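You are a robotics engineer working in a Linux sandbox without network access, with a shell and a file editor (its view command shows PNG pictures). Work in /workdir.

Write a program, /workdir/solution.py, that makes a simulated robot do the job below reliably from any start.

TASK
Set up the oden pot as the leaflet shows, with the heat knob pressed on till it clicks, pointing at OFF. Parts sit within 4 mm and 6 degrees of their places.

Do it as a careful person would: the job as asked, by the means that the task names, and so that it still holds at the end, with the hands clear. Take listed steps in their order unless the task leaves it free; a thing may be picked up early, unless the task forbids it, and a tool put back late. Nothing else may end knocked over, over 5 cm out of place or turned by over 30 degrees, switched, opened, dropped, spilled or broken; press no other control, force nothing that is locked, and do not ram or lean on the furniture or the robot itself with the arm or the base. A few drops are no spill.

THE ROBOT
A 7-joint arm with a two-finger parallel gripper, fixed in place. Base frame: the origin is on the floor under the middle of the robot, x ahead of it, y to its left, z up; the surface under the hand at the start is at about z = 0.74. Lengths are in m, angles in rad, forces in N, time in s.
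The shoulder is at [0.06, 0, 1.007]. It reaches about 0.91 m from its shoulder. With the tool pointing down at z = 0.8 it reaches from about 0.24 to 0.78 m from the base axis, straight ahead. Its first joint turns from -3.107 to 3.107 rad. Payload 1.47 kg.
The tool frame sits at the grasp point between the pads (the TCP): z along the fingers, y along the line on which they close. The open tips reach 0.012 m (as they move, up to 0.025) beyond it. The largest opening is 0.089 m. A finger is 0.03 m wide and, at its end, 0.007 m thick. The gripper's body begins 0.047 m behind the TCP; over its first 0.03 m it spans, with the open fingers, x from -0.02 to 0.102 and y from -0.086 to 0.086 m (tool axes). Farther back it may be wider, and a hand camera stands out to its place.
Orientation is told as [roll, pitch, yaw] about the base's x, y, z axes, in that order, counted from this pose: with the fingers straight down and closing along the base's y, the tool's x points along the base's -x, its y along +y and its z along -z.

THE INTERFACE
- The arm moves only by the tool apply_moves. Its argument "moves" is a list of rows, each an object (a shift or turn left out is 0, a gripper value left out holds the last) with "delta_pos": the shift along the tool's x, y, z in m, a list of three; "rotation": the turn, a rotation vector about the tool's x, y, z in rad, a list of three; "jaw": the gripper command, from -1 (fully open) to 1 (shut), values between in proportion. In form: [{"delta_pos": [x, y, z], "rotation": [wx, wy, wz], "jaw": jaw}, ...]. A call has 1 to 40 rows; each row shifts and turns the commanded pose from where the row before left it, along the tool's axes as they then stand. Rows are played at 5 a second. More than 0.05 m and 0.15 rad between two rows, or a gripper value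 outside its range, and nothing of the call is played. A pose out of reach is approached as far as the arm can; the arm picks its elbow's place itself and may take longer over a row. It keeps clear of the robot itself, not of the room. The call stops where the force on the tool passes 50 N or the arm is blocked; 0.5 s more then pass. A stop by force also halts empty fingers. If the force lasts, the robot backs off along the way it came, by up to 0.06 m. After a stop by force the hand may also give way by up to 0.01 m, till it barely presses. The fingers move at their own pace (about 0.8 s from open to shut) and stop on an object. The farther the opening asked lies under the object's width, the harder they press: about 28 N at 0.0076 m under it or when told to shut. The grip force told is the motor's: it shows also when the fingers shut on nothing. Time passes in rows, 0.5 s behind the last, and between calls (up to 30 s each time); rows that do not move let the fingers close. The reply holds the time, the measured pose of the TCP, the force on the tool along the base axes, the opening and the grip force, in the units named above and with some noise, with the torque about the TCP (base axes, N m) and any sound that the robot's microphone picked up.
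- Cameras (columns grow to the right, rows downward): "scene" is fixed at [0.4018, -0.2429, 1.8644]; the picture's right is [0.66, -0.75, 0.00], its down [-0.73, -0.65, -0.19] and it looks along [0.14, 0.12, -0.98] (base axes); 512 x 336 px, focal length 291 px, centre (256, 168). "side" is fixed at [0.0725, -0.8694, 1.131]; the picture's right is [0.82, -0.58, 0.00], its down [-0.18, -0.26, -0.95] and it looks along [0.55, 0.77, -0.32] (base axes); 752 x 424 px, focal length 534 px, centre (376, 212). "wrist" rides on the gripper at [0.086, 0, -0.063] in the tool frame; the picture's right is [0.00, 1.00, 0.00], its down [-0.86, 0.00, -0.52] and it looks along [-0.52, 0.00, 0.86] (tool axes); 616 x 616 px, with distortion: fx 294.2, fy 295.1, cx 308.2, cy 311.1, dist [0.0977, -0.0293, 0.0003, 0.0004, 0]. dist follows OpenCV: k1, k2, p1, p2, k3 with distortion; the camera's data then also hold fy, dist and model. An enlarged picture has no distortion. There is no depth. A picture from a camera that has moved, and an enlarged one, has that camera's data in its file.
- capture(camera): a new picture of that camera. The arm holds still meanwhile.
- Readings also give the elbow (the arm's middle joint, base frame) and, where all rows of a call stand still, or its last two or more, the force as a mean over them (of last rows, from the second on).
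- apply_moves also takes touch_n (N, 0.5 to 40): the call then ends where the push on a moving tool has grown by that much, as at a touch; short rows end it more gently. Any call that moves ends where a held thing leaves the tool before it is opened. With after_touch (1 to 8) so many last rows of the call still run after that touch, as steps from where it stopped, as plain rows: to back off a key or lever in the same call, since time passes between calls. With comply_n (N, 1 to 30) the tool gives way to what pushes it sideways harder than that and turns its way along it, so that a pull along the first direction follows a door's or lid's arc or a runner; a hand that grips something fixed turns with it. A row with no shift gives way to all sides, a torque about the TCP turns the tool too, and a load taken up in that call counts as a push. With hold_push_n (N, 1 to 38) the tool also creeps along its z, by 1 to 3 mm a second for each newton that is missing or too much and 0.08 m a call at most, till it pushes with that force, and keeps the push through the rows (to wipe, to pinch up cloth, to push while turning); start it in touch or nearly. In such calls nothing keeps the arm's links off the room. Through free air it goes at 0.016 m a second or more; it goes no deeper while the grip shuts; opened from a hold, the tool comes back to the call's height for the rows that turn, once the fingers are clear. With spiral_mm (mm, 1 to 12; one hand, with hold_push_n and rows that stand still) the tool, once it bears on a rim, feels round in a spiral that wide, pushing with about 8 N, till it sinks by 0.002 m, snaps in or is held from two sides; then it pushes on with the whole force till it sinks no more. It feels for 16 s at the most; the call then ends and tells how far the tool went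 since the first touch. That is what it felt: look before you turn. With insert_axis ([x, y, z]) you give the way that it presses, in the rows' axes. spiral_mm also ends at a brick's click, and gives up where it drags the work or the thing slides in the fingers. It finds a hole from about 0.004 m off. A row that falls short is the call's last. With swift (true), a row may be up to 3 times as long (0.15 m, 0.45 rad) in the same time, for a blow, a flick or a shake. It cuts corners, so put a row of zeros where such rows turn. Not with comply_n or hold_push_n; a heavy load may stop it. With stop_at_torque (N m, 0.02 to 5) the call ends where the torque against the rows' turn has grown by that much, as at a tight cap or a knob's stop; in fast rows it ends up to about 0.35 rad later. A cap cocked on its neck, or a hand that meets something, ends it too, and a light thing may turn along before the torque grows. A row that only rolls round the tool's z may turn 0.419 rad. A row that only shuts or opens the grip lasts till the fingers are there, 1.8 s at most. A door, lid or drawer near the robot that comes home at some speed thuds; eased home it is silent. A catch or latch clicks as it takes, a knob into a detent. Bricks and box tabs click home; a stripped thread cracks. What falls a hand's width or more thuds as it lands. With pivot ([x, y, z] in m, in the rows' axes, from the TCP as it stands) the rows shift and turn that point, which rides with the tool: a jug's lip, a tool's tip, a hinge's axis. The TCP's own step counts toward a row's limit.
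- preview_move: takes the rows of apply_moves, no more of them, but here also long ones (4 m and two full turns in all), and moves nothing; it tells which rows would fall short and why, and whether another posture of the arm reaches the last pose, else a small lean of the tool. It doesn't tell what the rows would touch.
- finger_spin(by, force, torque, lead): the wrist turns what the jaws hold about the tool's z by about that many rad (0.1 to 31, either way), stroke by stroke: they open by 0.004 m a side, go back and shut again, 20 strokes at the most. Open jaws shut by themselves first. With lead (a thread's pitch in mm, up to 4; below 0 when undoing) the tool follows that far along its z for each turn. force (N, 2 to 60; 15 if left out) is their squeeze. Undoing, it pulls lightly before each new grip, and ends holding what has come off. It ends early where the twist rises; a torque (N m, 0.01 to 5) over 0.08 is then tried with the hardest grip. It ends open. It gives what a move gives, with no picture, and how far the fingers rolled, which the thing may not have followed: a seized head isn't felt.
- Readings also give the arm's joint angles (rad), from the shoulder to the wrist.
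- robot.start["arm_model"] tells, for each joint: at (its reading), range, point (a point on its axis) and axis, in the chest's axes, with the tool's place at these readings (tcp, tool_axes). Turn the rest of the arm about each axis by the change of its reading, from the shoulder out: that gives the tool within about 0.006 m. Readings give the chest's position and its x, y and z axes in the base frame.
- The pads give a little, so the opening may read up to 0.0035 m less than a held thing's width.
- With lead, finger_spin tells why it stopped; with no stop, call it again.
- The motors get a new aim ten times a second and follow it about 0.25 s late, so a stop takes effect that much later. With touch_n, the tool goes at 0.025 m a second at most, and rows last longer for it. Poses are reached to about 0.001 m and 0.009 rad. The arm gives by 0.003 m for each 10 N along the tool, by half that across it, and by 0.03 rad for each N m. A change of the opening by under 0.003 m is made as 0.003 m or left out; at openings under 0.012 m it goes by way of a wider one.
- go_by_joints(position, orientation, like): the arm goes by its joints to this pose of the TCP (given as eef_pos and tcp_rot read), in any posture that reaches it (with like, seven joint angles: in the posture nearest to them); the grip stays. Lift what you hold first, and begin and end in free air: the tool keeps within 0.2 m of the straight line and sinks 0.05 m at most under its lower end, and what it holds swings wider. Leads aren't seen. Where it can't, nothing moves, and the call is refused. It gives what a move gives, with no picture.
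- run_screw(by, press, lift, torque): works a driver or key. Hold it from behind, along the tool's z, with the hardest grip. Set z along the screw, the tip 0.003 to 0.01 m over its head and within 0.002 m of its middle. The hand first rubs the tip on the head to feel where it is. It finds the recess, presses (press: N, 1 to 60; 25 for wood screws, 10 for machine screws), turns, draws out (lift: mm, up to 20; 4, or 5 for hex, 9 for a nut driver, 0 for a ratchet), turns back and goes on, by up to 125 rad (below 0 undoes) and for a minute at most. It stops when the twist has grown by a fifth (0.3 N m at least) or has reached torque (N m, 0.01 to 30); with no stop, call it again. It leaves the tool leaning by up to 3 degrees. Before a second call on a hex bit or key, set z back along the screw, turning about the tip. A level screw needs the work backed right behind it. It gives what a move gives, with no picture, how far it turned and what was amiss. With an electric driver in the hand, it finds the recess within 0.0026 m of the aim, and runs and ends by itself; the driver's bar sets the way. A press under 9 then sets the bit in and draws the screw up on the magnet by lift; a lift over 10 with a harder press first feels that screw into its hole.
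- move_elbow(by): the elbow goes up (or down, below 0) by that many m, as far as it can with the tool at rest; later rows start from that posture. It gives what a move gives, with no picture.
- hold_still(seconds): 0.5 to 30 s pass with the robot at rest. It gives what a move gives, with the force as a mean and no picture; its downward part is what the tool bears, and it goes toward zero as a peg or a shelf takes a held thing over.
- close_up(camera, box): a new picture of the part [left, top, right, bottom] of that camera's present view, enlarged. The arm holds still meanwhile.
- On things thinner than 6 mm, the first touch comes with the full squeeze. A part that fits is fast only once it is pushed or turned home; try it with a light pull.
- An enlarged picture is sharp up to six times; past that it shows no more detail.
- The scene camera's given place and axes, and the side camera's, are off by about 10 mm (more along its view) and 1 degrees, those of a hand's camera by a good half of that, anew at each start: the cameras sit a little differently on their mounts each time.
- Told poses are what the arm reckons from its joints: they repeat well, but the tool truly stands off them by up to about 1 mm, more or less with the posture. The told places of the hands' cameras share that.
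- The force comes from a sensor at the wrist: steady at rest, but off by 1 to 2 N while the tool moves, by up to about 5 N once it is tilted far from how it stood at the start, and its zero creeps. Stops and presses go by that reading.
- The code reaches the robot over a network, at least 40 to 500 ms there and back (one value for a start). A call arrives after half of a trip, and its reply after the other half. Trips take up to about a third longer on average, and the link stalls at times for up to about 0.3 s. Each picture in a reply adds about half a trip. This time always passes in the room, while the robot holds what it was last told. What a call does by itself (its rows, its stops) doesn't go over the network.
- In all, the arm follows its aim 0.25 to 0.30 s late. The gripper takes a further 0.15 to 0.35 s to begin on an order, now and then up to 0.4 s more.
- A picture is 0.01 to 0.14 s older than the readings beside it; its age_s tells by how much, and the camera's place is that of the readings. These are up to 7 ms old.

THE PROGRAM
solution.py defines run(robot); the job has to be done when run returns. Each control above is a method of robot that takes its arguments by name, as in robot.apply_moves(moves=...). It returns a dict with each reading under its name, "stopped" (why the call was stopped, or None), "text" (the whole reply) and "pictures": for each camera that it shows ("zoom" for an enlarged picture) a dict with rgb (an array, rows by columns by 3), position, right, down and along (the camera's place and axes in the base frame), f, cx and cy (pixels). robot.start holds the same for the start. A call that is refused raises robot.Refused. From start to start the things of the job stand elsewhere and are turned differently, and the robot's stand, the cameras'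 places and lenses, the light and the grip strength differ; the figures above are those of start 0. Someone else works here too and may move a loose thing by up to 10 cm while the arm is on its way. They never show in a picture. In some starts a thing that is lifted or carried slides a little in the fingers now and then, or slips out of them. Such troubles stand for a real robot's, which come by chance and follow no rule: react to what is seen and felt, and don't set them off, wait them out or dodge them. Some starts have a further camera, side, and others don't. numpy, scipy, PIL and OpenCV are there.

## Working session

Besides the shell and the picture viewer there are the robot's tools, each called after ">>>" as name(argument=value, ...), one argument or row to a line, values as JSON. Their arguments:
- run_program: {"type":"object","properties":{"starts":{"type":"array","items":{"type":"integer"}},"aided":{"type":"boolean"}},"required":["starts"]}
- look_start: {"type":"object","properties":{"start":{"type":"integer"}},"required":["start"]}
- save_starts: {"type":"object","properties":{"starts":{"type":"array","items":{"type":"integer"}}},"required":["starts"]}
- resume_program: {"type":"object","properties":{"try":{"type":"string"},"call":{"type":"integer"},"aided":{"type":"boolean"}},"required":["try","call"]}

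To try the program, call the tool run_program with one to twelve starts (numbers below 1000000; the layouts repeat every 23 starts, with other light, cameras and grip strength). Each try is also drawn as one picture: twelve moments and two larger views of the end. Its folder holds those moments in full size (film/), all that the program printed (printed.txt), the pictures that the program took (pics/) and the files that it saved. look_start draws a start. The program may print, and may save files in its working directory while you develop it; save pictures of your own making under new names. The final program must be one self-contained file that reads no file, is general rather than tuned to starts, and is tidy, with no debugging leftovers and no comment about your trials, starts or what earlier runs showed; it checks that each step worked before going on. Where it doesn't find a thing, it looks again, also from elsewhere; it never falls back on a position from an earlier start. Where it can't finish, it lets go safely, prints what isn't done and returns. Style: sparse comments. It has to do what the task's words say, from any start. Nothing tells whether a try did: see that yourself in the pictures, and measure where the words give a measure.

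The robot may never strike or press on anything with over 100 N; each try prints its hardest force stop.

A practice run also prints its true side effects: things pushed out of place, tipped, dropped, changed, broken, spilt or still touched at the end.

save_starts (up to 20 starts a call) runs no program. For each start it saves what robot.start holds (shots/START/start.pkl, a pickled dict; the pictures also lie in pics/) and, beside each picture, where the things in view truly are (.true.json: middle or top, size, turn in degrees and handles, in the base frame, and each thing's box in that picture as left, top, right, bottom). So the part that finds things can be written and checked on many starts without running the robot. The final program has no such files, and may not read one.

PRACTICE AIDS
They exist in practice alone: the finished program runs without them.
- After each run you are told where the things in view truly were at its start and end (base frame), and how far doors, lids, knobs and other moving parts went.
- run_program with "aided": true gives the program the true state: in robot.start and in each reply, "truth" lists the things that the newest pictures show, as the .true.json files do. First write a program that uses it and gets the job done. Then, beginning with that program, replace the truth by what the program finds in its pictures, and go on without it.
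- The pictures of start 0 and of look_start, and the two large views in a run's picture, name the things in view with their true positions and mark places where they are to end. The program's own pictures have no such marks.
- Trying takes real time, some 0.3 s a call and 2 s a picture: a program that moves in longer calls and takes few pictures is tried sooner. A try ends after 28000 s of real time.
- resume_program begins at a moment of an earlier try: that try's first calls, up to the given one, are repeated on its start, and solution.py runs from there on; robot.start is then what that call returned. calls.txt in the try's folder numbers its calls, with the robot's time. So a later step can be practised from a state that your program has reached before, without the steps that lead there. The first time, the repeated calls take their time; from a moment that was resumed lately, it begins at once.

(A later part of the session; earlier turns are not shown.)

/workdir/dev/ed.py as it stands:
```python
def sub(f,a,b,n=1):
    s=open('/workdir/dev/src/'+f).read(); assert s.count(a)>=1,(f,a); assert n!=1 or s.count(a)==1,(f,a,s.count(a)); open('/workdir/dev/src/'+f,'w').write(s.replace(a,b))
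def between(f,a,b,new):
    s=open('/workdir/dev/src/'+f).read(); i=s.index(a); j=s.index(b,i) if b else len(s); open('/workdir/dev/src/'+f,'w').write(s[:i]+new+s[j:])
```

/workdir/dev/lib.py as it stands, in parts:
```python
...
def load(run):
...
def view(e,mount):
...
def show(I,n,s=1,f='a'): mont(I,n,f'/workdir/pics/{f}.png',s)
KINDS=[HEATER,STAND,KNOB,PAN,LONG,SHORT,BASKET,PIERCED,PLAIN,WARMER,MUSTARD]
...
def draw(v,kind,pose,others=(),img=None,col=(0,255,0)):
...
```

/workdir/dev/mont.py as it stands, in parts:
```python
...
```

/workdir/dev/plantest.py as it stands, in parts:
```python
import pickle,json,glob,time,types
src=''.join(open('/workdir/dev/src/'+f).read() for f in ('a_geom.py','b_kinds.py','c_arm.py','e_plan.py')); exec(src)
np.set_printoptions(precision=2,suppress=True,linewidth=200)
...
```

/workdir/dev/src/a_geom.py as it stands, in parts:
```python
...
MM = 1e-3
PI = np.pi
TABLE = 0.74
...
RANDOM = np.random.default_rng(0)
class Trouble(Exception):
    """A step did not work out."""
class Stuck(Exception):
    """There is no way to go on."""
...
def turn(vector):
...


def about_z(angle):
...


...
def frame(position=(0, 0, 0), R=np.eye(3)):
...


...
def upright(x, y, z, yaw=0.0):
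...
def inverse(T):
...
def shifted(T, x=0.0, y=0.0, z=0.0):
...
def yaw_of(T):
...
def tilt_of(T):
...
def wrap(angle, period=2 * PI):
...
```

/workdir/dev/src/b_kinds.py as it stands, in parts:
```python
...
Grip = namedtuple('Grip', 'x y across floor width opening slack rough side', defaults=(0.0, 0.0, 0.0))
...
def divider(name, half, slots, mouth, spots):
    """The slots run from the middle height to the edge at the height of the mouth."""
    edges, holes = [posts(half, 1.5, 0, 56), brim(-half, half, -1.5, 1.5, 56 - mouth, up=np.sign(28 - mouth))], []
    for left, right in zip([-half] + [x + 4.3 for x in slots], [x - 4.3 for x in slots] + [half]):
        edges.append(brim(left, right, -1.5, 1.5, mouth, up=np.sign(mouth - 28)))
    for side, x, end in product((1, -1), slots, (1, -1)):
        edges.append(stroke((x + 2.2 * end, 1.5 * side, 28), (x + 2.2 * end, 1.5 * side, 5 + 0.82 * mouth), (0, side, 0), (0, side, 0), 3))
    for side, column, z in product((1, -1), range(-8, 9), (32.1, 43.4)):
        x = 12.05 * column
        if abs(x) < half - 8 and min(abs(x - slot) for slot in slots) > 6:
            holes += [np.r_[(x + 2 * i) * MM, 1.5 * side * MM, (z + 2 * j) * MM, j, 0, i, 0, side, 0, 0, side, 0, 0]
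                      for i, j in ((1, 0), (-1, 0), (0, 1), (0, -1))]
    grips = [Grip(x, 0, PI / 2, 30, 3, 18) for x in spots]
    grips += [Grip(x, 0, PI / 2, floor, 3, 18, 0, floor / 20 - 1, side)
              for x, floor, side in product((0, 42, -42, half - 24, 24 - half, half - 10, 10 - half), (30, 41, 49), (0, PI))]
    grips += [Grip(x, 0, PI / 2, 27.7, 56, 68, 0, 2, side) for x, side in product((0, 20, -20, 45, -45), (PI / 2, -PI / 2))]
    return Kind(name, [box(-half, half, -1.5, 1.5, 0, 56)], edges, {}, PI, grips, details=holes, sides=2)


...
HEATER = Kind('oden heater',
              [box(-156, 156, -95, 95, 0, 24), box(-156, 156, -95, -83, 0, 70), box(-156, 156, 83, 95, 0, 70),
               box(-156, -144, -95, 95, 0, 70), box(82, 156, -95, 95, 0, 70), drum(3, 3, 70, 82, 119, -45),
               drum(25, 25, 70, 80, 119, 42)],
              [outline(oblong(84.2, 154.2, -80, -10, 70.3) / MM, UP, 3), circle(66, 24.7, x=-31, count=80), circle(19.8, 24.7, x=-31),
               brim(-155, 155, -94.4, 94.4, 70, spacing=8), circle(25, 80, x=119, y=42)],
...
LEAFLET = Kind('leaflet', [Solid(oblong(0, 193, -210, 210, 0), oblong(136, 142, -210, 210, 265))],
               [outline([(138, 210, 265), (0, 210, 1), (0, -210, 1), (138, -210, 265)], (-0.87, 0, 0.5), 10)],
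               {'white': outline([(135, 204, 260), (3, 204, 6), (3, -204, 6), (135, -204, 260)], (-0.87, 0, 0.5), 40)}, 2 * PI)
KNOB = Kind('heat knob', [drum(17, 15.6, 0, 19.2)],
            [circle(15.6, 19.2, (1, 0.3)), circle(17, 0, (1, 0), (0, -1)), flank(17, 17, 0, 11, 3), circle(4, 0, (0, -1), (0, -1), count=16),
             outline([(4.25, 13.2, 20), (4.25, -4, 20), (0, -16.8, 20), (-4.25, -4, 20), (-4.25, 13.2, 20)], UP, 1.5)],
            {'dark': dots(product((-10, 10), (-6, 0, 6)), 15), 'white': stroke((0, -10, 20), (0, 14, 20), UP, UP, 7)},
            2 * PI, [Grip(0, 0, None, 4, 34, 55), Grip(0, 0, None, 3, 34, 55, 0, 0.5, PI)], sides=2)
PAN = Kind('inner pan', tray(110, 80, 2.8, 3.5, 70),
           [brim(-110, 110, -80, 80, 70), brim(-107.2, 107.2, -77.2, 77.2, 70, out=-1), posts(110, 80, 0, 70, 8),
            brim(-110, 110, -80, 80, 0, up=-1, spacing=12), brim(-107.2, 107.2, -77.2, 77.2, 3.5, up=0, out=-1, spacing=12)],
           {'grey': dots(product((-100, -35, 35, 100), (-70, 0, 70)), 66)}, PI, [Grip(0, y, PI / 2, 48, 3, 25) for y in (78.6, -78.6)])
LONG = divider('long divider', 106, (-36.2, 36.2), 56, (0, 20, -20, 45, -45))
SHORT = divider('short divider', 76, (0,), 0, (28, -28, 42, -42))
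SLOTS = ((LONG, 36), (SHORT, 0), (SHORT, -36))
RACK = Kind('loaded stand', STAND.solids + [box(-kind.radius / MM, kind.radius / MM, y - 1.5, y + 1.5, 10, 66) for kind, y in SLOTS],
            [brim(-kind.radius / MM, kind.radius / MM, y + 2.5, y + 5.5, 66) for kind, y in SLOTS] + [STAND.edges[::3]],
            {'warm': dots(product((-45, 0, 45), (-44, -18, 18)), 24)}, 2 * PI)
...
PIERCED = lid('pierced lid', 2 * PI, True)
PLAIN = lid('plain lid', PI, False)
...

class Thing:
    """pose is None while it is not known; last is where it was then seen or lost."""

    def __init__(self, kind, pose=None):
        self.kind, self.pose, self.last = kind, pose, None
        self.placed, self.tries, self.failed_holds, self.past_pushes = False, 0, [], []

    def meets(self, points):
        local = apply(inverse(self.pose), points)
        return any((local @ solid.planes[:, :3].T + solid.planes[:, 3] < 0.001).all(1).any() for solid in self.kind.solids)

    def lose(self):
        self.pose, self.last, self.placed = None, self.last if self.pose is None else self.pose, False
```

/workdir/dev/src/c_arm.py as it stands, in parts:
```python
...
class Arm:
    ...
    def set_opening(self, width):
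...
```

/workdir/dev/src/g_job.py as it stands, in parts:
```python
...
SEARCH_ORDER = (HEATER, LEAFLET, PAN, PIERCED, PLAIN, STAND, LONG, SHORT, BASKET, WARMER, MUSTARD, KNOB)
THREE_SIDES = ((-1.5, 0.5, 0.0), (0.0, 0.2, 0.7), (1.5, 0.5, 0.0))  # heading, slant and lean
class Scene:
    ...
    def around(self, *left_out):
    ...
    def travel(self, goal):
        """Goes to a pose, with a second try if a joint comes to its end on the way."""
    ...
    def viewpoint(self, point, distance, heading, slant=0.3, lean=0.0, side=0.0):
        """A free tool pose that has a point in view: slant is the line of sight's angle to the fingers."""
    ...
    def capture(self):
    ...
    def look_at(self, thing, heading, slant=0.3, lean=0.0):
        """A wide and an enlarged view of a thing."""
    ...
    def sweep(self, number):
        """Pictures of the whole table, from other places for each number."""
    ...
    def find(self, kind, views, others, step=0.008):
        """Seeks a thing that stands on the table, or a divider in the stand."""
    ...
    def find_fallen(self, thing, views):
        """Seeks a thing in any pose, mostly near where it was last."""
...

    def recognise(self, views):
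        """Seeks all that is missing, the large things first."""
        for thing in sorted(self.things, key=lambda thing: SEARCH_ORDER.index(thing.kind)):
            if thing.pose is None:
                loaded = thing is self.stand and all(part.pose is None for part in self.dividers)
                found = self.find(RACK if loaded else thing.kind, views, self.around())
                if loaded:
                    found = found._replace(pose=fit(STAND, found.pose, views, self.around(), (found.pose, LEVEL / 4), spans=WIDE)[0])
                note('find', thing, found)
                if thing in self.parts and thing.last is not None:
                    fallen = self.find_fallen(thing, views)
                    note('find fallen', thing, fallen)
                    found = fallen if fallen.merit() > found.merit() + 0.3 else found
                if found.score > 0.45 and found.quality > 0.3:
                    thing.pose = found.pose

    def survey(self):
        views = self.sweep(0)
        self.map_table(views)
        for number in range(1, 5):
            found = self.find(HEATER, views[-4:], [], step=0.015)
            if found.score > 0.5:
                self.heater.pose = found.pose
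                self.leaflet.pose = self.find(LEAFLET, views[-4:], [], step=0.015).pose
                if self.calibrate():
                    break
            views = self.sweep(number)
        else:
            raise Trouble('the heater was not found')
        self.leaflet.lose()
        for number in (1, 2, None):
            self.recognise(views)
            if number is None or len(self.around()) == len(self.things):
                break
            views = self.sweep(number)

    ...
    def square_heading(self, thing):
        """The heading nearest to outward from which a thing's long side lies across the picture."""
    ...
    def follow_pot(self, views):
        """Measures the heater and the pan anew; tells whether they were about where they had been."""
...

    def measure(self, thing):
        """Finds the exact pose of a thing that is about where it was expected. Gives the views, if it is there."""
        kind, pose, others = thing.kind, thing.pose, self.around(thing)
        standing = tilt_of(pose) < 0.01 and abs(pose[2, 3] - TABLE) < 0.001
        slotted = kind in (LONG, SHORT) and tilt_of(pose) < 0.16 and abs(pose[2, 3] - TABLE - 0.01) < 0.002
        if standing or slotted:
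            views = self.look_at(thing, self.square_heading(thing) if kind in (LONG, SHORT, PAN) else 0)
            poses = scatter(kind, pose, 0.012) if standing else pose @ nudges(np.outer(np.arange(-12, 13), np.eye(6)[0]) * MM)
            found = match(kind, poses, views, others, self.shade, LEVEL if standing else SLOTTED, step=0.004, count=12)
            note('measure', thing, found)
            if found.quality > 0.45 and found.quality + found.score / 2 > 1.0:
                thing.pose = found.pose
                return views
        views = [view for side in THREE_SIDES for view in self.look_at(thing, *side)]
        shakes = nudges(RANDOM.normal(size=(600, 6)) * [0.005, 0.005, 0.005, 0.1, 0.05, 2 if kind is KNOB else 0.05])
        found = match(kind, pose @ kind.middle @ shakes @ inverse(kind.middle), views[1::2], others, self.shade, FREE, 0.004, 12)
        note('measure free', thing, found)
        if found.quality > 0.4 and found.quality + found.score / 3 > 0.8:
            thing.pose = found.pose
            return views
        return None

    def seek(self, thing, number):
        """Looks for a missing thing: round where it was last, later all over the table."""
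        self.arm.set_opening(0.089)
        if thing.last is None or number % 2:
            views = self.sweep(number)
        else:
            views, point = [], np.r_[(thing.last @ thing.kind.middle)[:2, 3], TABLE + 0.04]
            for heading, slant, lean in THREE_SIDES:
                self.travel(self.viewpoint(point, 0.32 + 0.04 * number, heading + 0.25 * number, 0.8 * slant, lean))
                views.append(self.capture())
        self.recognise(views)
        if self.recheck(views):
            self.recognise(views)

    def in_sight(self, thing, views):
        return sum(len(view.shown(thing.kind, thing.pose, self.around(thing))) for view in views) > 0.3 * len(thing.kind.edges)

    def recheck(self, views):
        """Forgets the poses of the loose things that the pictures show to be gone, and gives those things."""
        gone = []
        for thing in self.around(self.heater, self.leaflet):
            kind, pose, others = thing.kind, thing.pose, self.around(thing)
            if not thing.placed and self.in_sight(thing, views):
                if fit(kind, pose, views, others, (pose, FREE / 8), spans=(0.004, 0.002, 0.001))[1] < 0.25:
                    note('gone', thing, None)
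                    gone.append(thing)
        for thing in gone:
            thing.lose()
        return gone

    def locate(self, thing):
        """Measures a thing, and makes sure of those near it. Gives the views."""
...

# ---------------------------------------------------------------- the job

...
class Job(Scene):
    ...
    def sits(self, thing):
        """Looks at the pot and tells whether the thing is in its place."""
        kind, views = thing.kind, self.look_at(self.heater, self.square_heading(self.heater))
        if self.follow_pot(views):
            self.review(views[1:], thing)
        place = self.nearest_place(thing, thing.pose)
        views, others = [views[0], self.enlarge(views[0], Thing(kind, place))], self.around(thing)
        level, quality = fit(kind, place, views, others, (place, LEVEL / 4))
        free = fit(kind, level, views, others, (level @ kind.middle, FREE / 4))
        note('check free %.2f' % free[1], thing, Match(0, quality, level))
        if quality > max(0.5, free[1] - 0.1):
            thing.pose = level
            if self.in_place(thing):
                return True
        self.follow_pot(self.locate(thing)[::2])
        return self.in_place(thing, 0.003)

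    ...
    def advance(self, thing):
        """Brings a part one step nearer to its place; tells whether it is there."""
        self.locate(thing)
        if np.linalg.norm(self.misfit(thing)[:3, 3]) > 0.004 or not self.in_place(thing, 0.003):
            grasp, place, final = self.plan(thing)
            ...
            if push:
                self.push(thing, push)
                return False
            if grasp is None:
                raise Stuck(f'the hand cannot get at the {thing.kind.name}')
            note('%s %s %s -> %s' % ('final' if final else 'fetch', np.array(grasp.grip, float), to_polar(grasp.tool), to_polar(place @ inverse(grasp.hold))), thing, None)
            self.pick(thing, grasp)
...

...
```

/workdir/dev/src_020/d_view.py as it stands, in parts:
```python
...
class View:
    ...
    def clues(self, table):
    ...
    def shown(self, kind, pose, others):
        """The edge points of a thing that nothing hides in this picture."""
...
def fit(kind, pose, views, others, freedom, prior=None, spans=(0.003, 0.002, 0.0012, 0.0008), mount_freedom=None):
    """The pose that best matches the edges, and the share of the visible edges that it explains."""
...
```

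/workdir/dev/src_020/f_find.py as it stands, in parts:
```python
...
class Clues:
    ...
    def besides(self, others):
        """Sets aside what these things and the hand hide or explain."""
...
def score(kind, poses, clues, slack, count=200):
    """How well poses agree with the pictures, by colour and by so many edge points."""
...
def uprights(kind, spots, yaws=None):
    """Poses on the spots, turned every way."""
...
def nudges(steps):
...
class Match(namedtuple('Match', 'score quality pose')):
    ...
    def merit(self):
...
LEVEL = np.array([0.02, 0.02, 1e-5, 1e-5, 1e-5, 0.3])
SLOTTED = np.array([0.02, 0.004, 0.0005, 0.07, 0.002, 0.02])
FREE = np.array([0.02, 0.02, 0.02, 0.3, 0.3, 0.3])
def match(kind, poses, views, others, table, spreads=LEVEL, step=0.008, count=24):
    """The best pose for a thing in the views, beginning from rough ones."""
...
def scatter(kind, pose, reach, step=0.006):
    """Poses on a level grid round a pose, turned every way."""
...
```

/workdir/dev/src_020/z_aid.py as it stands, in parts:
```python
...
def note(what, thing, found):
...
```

```bash
cd /workdir/dev; cat > /tmp/t.py <<'EOF'
import sys,os; os.chdir('/workdir/dev'); sys.path.insert(0,'.')
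from lib import *
KN={k.name:k for k in KINDS+[LEAFLET]}
P=load('028_start233'); E=[e for e in P if 160<e['n']<=176]; w=[e for e in E if 'world' in e][-1]
views=[view(e,w['mount']) for e in E]; print([(e['n'],e['call']) for e in E])
th=[Thing(KN[n],p) for n,p in w['world']]; me=th[6]; others=[t for t in th if t is not me and t.pose is not None]
print(me.pose, [t for t in w['truth'] if 'short' in t['name']])
V=views[-6:][1::2]
cl=[v.clues(w['shade']).besides(others) for v in V]
for dx in range(-24,25,4):
    p,q=fit(SHORT,me.pose@frame((dx*MM,0,0)),V,others,(me.pose@SHORT.middle,FREE))
    print(dx,(inverse(me.pose)@p)[:3,3]/MM,'%.2f q%.2f'%(score(SHORT,p[None],cl,.0007)[0],q))
os.remove('/workdir/pics/a.png'); show([draw(v,SHORT,me.pose,others) for v in V],3,.8)
EOF
python /tmp/t.py
```

```text
[(163, 'capture'), (164, 'close_up'), (169, 'capture'), (170, 'close_up'), (175, 'capture'), (176, 'close_up')]
[[ 0.39  0.92 -0.    0.56]
 [-0.92  0.39  0.    0.39]
 [ 0.    0.    1.    0.74]
 [ 0.    0.    0.    1.  ]] [{'name': 'short divider', 'centre': [0.656, 0.227, 0.778], 'size': [0.152, 0.003, 0.056], 'yaw': -63.0, 'tilt': 4, 'foot_top_z': [0.75, 0.806]}, {'name': 'short divider', 'centre': [0.557, 0.387, 0.768], 'size': [0.152, 0.003, 0.056], 'yaw': -67.0, 'tilt': 0, 'foot_top_z': [0.74, 0.796]}]
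-24 [-27.45   0.94   0.86] 0.58 q0.37
-20 [-22.93   0.83   1.02] 0.56 q0.33
-16 [-18.53   0.82   1.  ] 0.66 q0.35
-12 [-14.97   0.69   0.89] 0.76 q0.37
-8 [-12.08   0.73   0.92] 0.74 q0.38
-4 [-4.47  0.57  0.74] 1.09 q0.35
0 [-0.53  0.53  0.65] 1.57 q0.50
4 [-0.54  0.55  0.67] 1.57 q0.52
8 [4.42 0.65 0.82] 0.96 q0.36
12 [9.35 0.73 0.82] 0.77 q0.37
16 [13.3   1.67  0.8 ] 0.65 q0.39
20 [15.96  0.68  0.82] 0.76 q0.34
24 [22.17  0.71  0.76] 0.81 q0.38
```

View /workdir/pics/a.png

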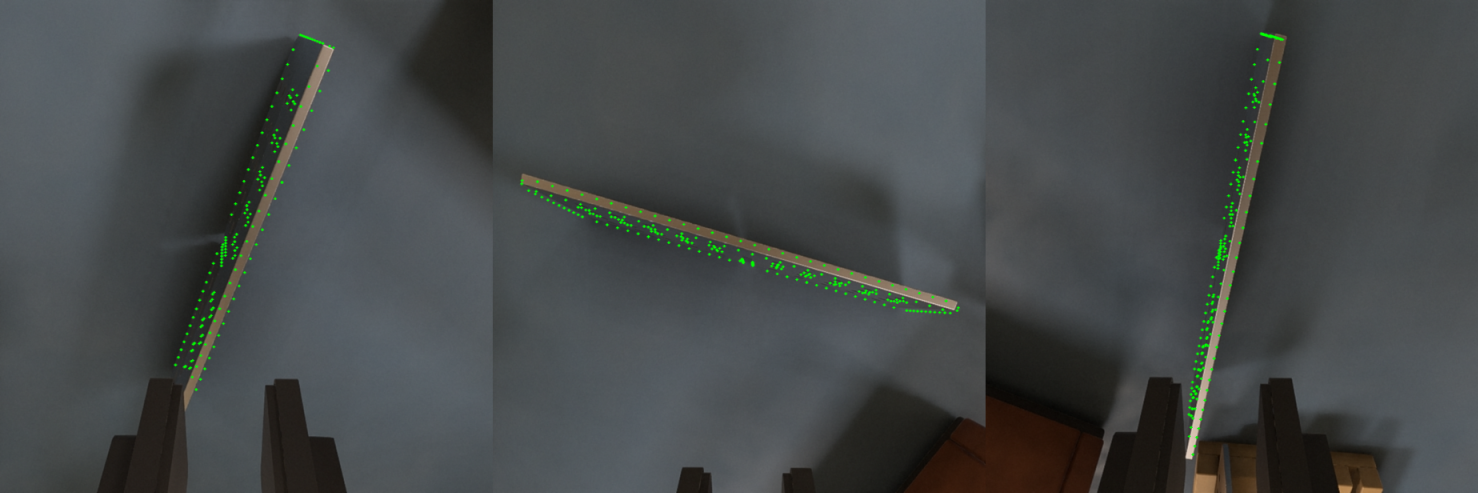

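```bash
cd /workdir/dev; cat > /tmp/e.py <<'EOF'
import sys; sys.path.insert(0,'/workdir/dev')
from ed import *
sub('b_kinds.py',"Grip(x, 0, PI / 2, 30, 3, 18)","Grip(x, 0, PI / 2, 30, 3, 15)")
sub('b_kinds.py',"floor, 3, 18, 0,","floor, 3, 15, 0,")
between('b_kinds.py',"class Thing:","    def meets",'''class Thing:
    """pose is None while it is not known; last is where it was then seen or lost; sure: it needs no closer look."""

    def __init__(self, kind, pose=None):
        self.kind, self.pose, self.last, self.sure, self.placed = kind, pose, None, False, False
        self.tries, self.failed_holds, self.past_pushes = 0, [], []

''')
sub('b_kinds.py',"        self.pose, self.last, self.placed = None, self.last if self.pose is None else self.pose, False",
"        self.last = self.last if self.pose is None else self.pose\n        self.pose, self.sure, self.placed = None, False, False")
between('g_job.py',"    def recognise(self, views):","    def survey(",'''    def find_rack(self, views):
        """Seeks the stand with all three dividers in it."""
        found = self.find(RACK, views, self.around(self.stand))
        note('find rack', self.stand, found)
        if found.score > 1 and found.quality > 0.5:
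            self.stand.pose = found.pose
            for part, (_, y) in zip(self.dividers, SLOTS):
                part.pose, part.sure = found.pose @ frame((0, y * MM, 0.01), turn([-0.07, 0, 0])), True

    def recognise(self, views):
        """Seeks all that is missing, the large things first."""
        for thing in sorted(self.things, key=lambda thing: SEARCH_ORDER.index(thing.kind)):
            if thing is self.stand and all(part.pose is None for part in self.dividers):
                self.find_rack(views)
            if thing.pose is None:
                found = self.find(thing.kind, views, self.around())
                note('find', thing, found)
                if thing in self.parts and thing.last is not None:
                    fallen = self.find_fallen(thing, views)
                    note('find fallen', thing, fallen)
                    found = fallen if fallen.score > 0.9 and fallen.merit() > found.merit() + 0.3 else found
                if found.score > 0.45 and found.quality > 0.3:
                    thing.pose, thing.sure = found.pose, found.score > 1.3

''')
between('g_job.py',"    def measure(self, thing):","# ---------------------------------------------------------------- the job",'''    def measure(self, thing):
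        """Finds the exact pose of a thing that is about where it was expected. Gives the views, if it is there."""
        kind, pose, others = thing.kind, thing.pose, self.around(thing)
        standing = tilt_of(pose) < 0.08 and abs(pose[2, 3] - TABLE) < 0.005
        slotted = kind in (LONG, SHORT) and tilt_of(pose) < 0.16 and abs(pose[2, 3] - TABLE - 0.01) < 0.003
        if standing or slotted:
            views = self.look_at(thing, self.square_heading(thing) if kind in (LONG, SHORT, PAN) else 0)
            poses = (scatter(kind, upright(*pose[:2, 3], TABLE, yaw_of(pose)), 0.012) if standing else
                     shifted(pose, z=TABLE + 0.01 - pose[2, 3]) @ nudges(np.outer(np.arange(-12, 13), np.eye(6)[0]) * MM))
            found = match(kind, poses, views, others, self.shade, LEVEL if standing else SLOTTED, step=0.004, count=12)
            note('measure', thing, found)
            if found.quality > 0.45 and found.score + 2 * found.quality > 2.1:
                thing.pose, thing.sure = found.pose, True
                return views
        views = [view for side in THREE_SIDES for view in self.look_at(thing, *side)]
        shakes = nudges(RANDOM.normal(size=(600, 6)) * [0.005, 0.005, 0.005, 0.1, 0.05, 2 if kind is KNOB else 0.05])
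        found = match(kind, pose @ kind.middle @ shakes @ inverse(kind.middle), views[1::2], others, self.shade, FREE, 0.004, 12)
        note('measure free', thing, found)
        if found.quality > 0.4 and found.score + 2 * found.quality > 2.2:
            thing.pose, thing.sure = found.pose, True
            return views
        thing.lose()
        return None

    def seek(self, thing, number):
        """Looks for a missing thing: round where it was last, later all over the table."""
        self.arm.set_opening(0.089)
        if number > 1 and thing in self.dividers:
            # One divider may have been taken for another.
            for other in self.dividers:
                if not other.placed:
                    other.lose()
        if thing.last is None or number % 2:
            views = self.sweep(number)
        else:
            views, point = [], np.r_[(thing.last @ thing.kind.middle)[:2, 3], TABLE + 0.04]
            for heading, slant, lean in THREE_SIDES:
                self.travel(self.viewpoint(point, 0.32 + 0.04 * number, heading + 0.25 * number, 0.8 * slant, lean))
                views.append(self.capture())
        self.doubt(views)
        self.recognise(views)
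        if not thing.sure and not all([self.measure(other) for other in self.doubtful(thing) if other.pose is not None]):
            self.recognise(views)

    def in_sight(self, thing, views):
        near = [view for view in views if np.linalg.norm((view.told - thing.pose)[:3, 3]) < 0.55]
        return sum(len(view.shown(thing.kind, thing.pose, self.around(thing))) for view in near) > 0.3 * len(thing.kind.edges)

    def doubt(self, views):
        """Marks the loose things that the pictures do not show where they were."""
        for thing in self.around(self.heater, self.leaflet):
            kind, pose, others = thing.kind, thing.pose, self.around(thing)
            if not thing.placed and self.in_sight(thing, views):
                if fit(kind, pose, views, others, (pose, FREE / 8), spans=(0.004, 0.002, 0.001))[1] < 0.25:
                    note('doubted', thing, None)
                    thing.sure = False

    def doubtful(self, besides):
        return [thing for thing in [self.stand] + self.parts if not thing.sure and thing is not besides]

    def locate(self, thing, searches=5):
        """Measures a thing, and seeks it if need be. Gives the views, or None if it is not found."""
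        for number in range(searches + 1):
            views = thing.pose is not None and self.measure(thing)
            if views:
                return views
            if number < searches:
                self.seek(thing, number)
        return None

    def study(self, thing):
        """Measures a thing, and makes sure of the others. Gives the views."""
        for _ in range(2):
            views = self.locate(thing)
            if not views:
                raise Stuck(f'the {thing.kind.name} was not found')
            self.doubt(views[::2])
            for other in self.doubtful(thing):
                self.locate(other, 2)
            if thing.pose is not None:
                return views
        raise Trouble('it was lost from sight')


''')
sub('g_job.py',"            self.stand.pose = found.pose\n","            self.stand.pose, self.stand.sure = found.pose, True\n")
sub('g_job.py',"self.follow_pot(self.locate(thing)[::2])","self.follow_pot(self.study(thing)[::2])")
sub('g_job.py',"        self.locate(thing)\n        if np.linalg","        self.study(thing)\n        if np.linalg")
sub('g_job.py',"""                raise Stuck(f'the hand cannot get at the {thing.kind.name}')
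""","""                thing.lose()
                thing.tries += 5
                raise Trouble('the hand cannot get at it')
""")
EOF
python /tmp/e.py; grep -n "recheck\|def place_of" src/g_job.py; cat > t14.py <<'EOF'
from lib import *
import lib
lib.note=note=lambda *a:None
KN={k.name:k for k in KINDS+[LEAFLET]}
runs=sorted(os.path.basename(r) for r in glob.glob('/workdir/runs/01[5789]*')+glob.glob('/workdir/runs/020*')+glob.glob('/workdir/runs/028*'))
for run in runs[int(sys.argv[2])::2]:
    P=load(run); E=[e for e in P if 'world' in e and e['world'][2][1] is not None]
    if not E: continue
    e=E[0]; m=e['mount']; tr=[t for x in P for t in x.get('truth',[]) if t['name']=='long divider'][0]; T=upright(*tr['centre'][:2],TABLE,np.radians(tr['yaw']))
    views=[view(x,m) for x in P[:3]]; shade=e['shade']
    others=[Thing(KN[n],p) for n,p in e['world'] if p is not None and KN[n] in (HEATER,LEAFLET,PAN,PIERCED,PLAIN)]
    spots=np.array([[T[0,3]+x,T[1,3]+y,TABLE] for x in np.arange(-.12,.12,.012)+.003 for y in np.arange(-.12,.12,.012)+.005])
    f=match(RACK,uprights(RACK,spots),views,others,shade)
    L=f.pose@frame((0,.036,.01),turn([-.07,0,0]))@LONG.middle
    cl=[v.clues(shade).besides(others) for v in views]
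    g=match(RACK,(f.pose@frame(R=about_z(PI)))[None],views,others,shade)
    print(run,'s%.2f q%.2f'%f[:2],((inverse(T)@L)[:2,3]/MM).round(1),'%.1f'%np.degrees(wrap(yaw_of(L)-yaw_of(T))),'flip s%.2f q%.2f'%g[:2],flush=True)
EOF
sh par.sh t14.py all
```

```text
368:    def place_of(self, thing):
015_start10 s2.38 q0.89 [1.5 1.3] -0.3 flip s1.86 q0.72
015_start3 s2.66 q0.94 [-0.2 -0.1] 0.3 flip s2.13 q0.77
015_start6 s2.46 q0.88 [0.2 1. ] -0.3 flip s2.03 q0.72
017_start11 s2.62 q0.83 [1.3 0.8] -0.1 flip s1.83 q0.70
017_start13 s2.57 q0.93 [0.1 0. ] -0.6 flip s2.03 q0.78
018_start12 s2.55 q0.91 [ 0.7 -1.5] -0.0 flip s1.72 q0.76
019_start14 s2.78 q0.94 [-1.3  0.5] -0.4 flip s1.86 q0.79
020_start16 s2.53 q0.90 [-2.  -0.3] 0.0 flip s1.94 q0.72
020_start18 s3.40 q0.92 [ 1.2 -0.8] -0.5 flip s2.61 q0.73
028_start230 s2.48 q0.87 [-0.7  0.4] 0.5 flip s2.03 q0.71
028_start232 s3.47 q0.77 [-0.1 -0.8] 0.0 flip s1.95 q0.53
028_start234 s2.51 q0.91 [-1.1 -1.5] 0.2 flip s1.87 q0.79
015_start2 s3.26 q0.86 [ 0.2 -0.4] -0.2 flip s2.24 q0.59
015_start5 s2.20 q0.70 [ 1.1 -1.6] -0.1 flip s1.82 q0.51
015_start9 s2.43 q0.82 [ 0.  -0.8] 0.2 flip s1.87 q0.66
017_start12 s2.56 q0.92 [ 0.7 -1.4] -0.0 flip s1.76 q0.77
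017_start6 s2.45 q0.88 [0.3 0.7] -0.3 flip s2.02 q0.72
018_start3 s2.67 q0.93 [-0.2 -0.4] 0.2 flip s2.12 q0.76
019_start15 s2.44 q0.89 [-0.4  0.2] 0.2 flip s1.64 q0.74
020_start17 s2.50 q0.93 [ 0.4 -0.1] 0.2 flip s2.03 q0.77
020_start19 s2.44 q0.82 [0.6 1.9] 0.1 flip s1.67 q0.69
028_start231 s2.75 q0.92 [0.2 1.1] -0.5 flip s1.86 q0.75
028_start233 s2.52 q0.89 [0.8 0.3] 0.2 flip s1.94 q0.73
028_start235 s2.28 q0.61 [ 0.3 -0.8] 0.0 flip s1.66 q0.47
```

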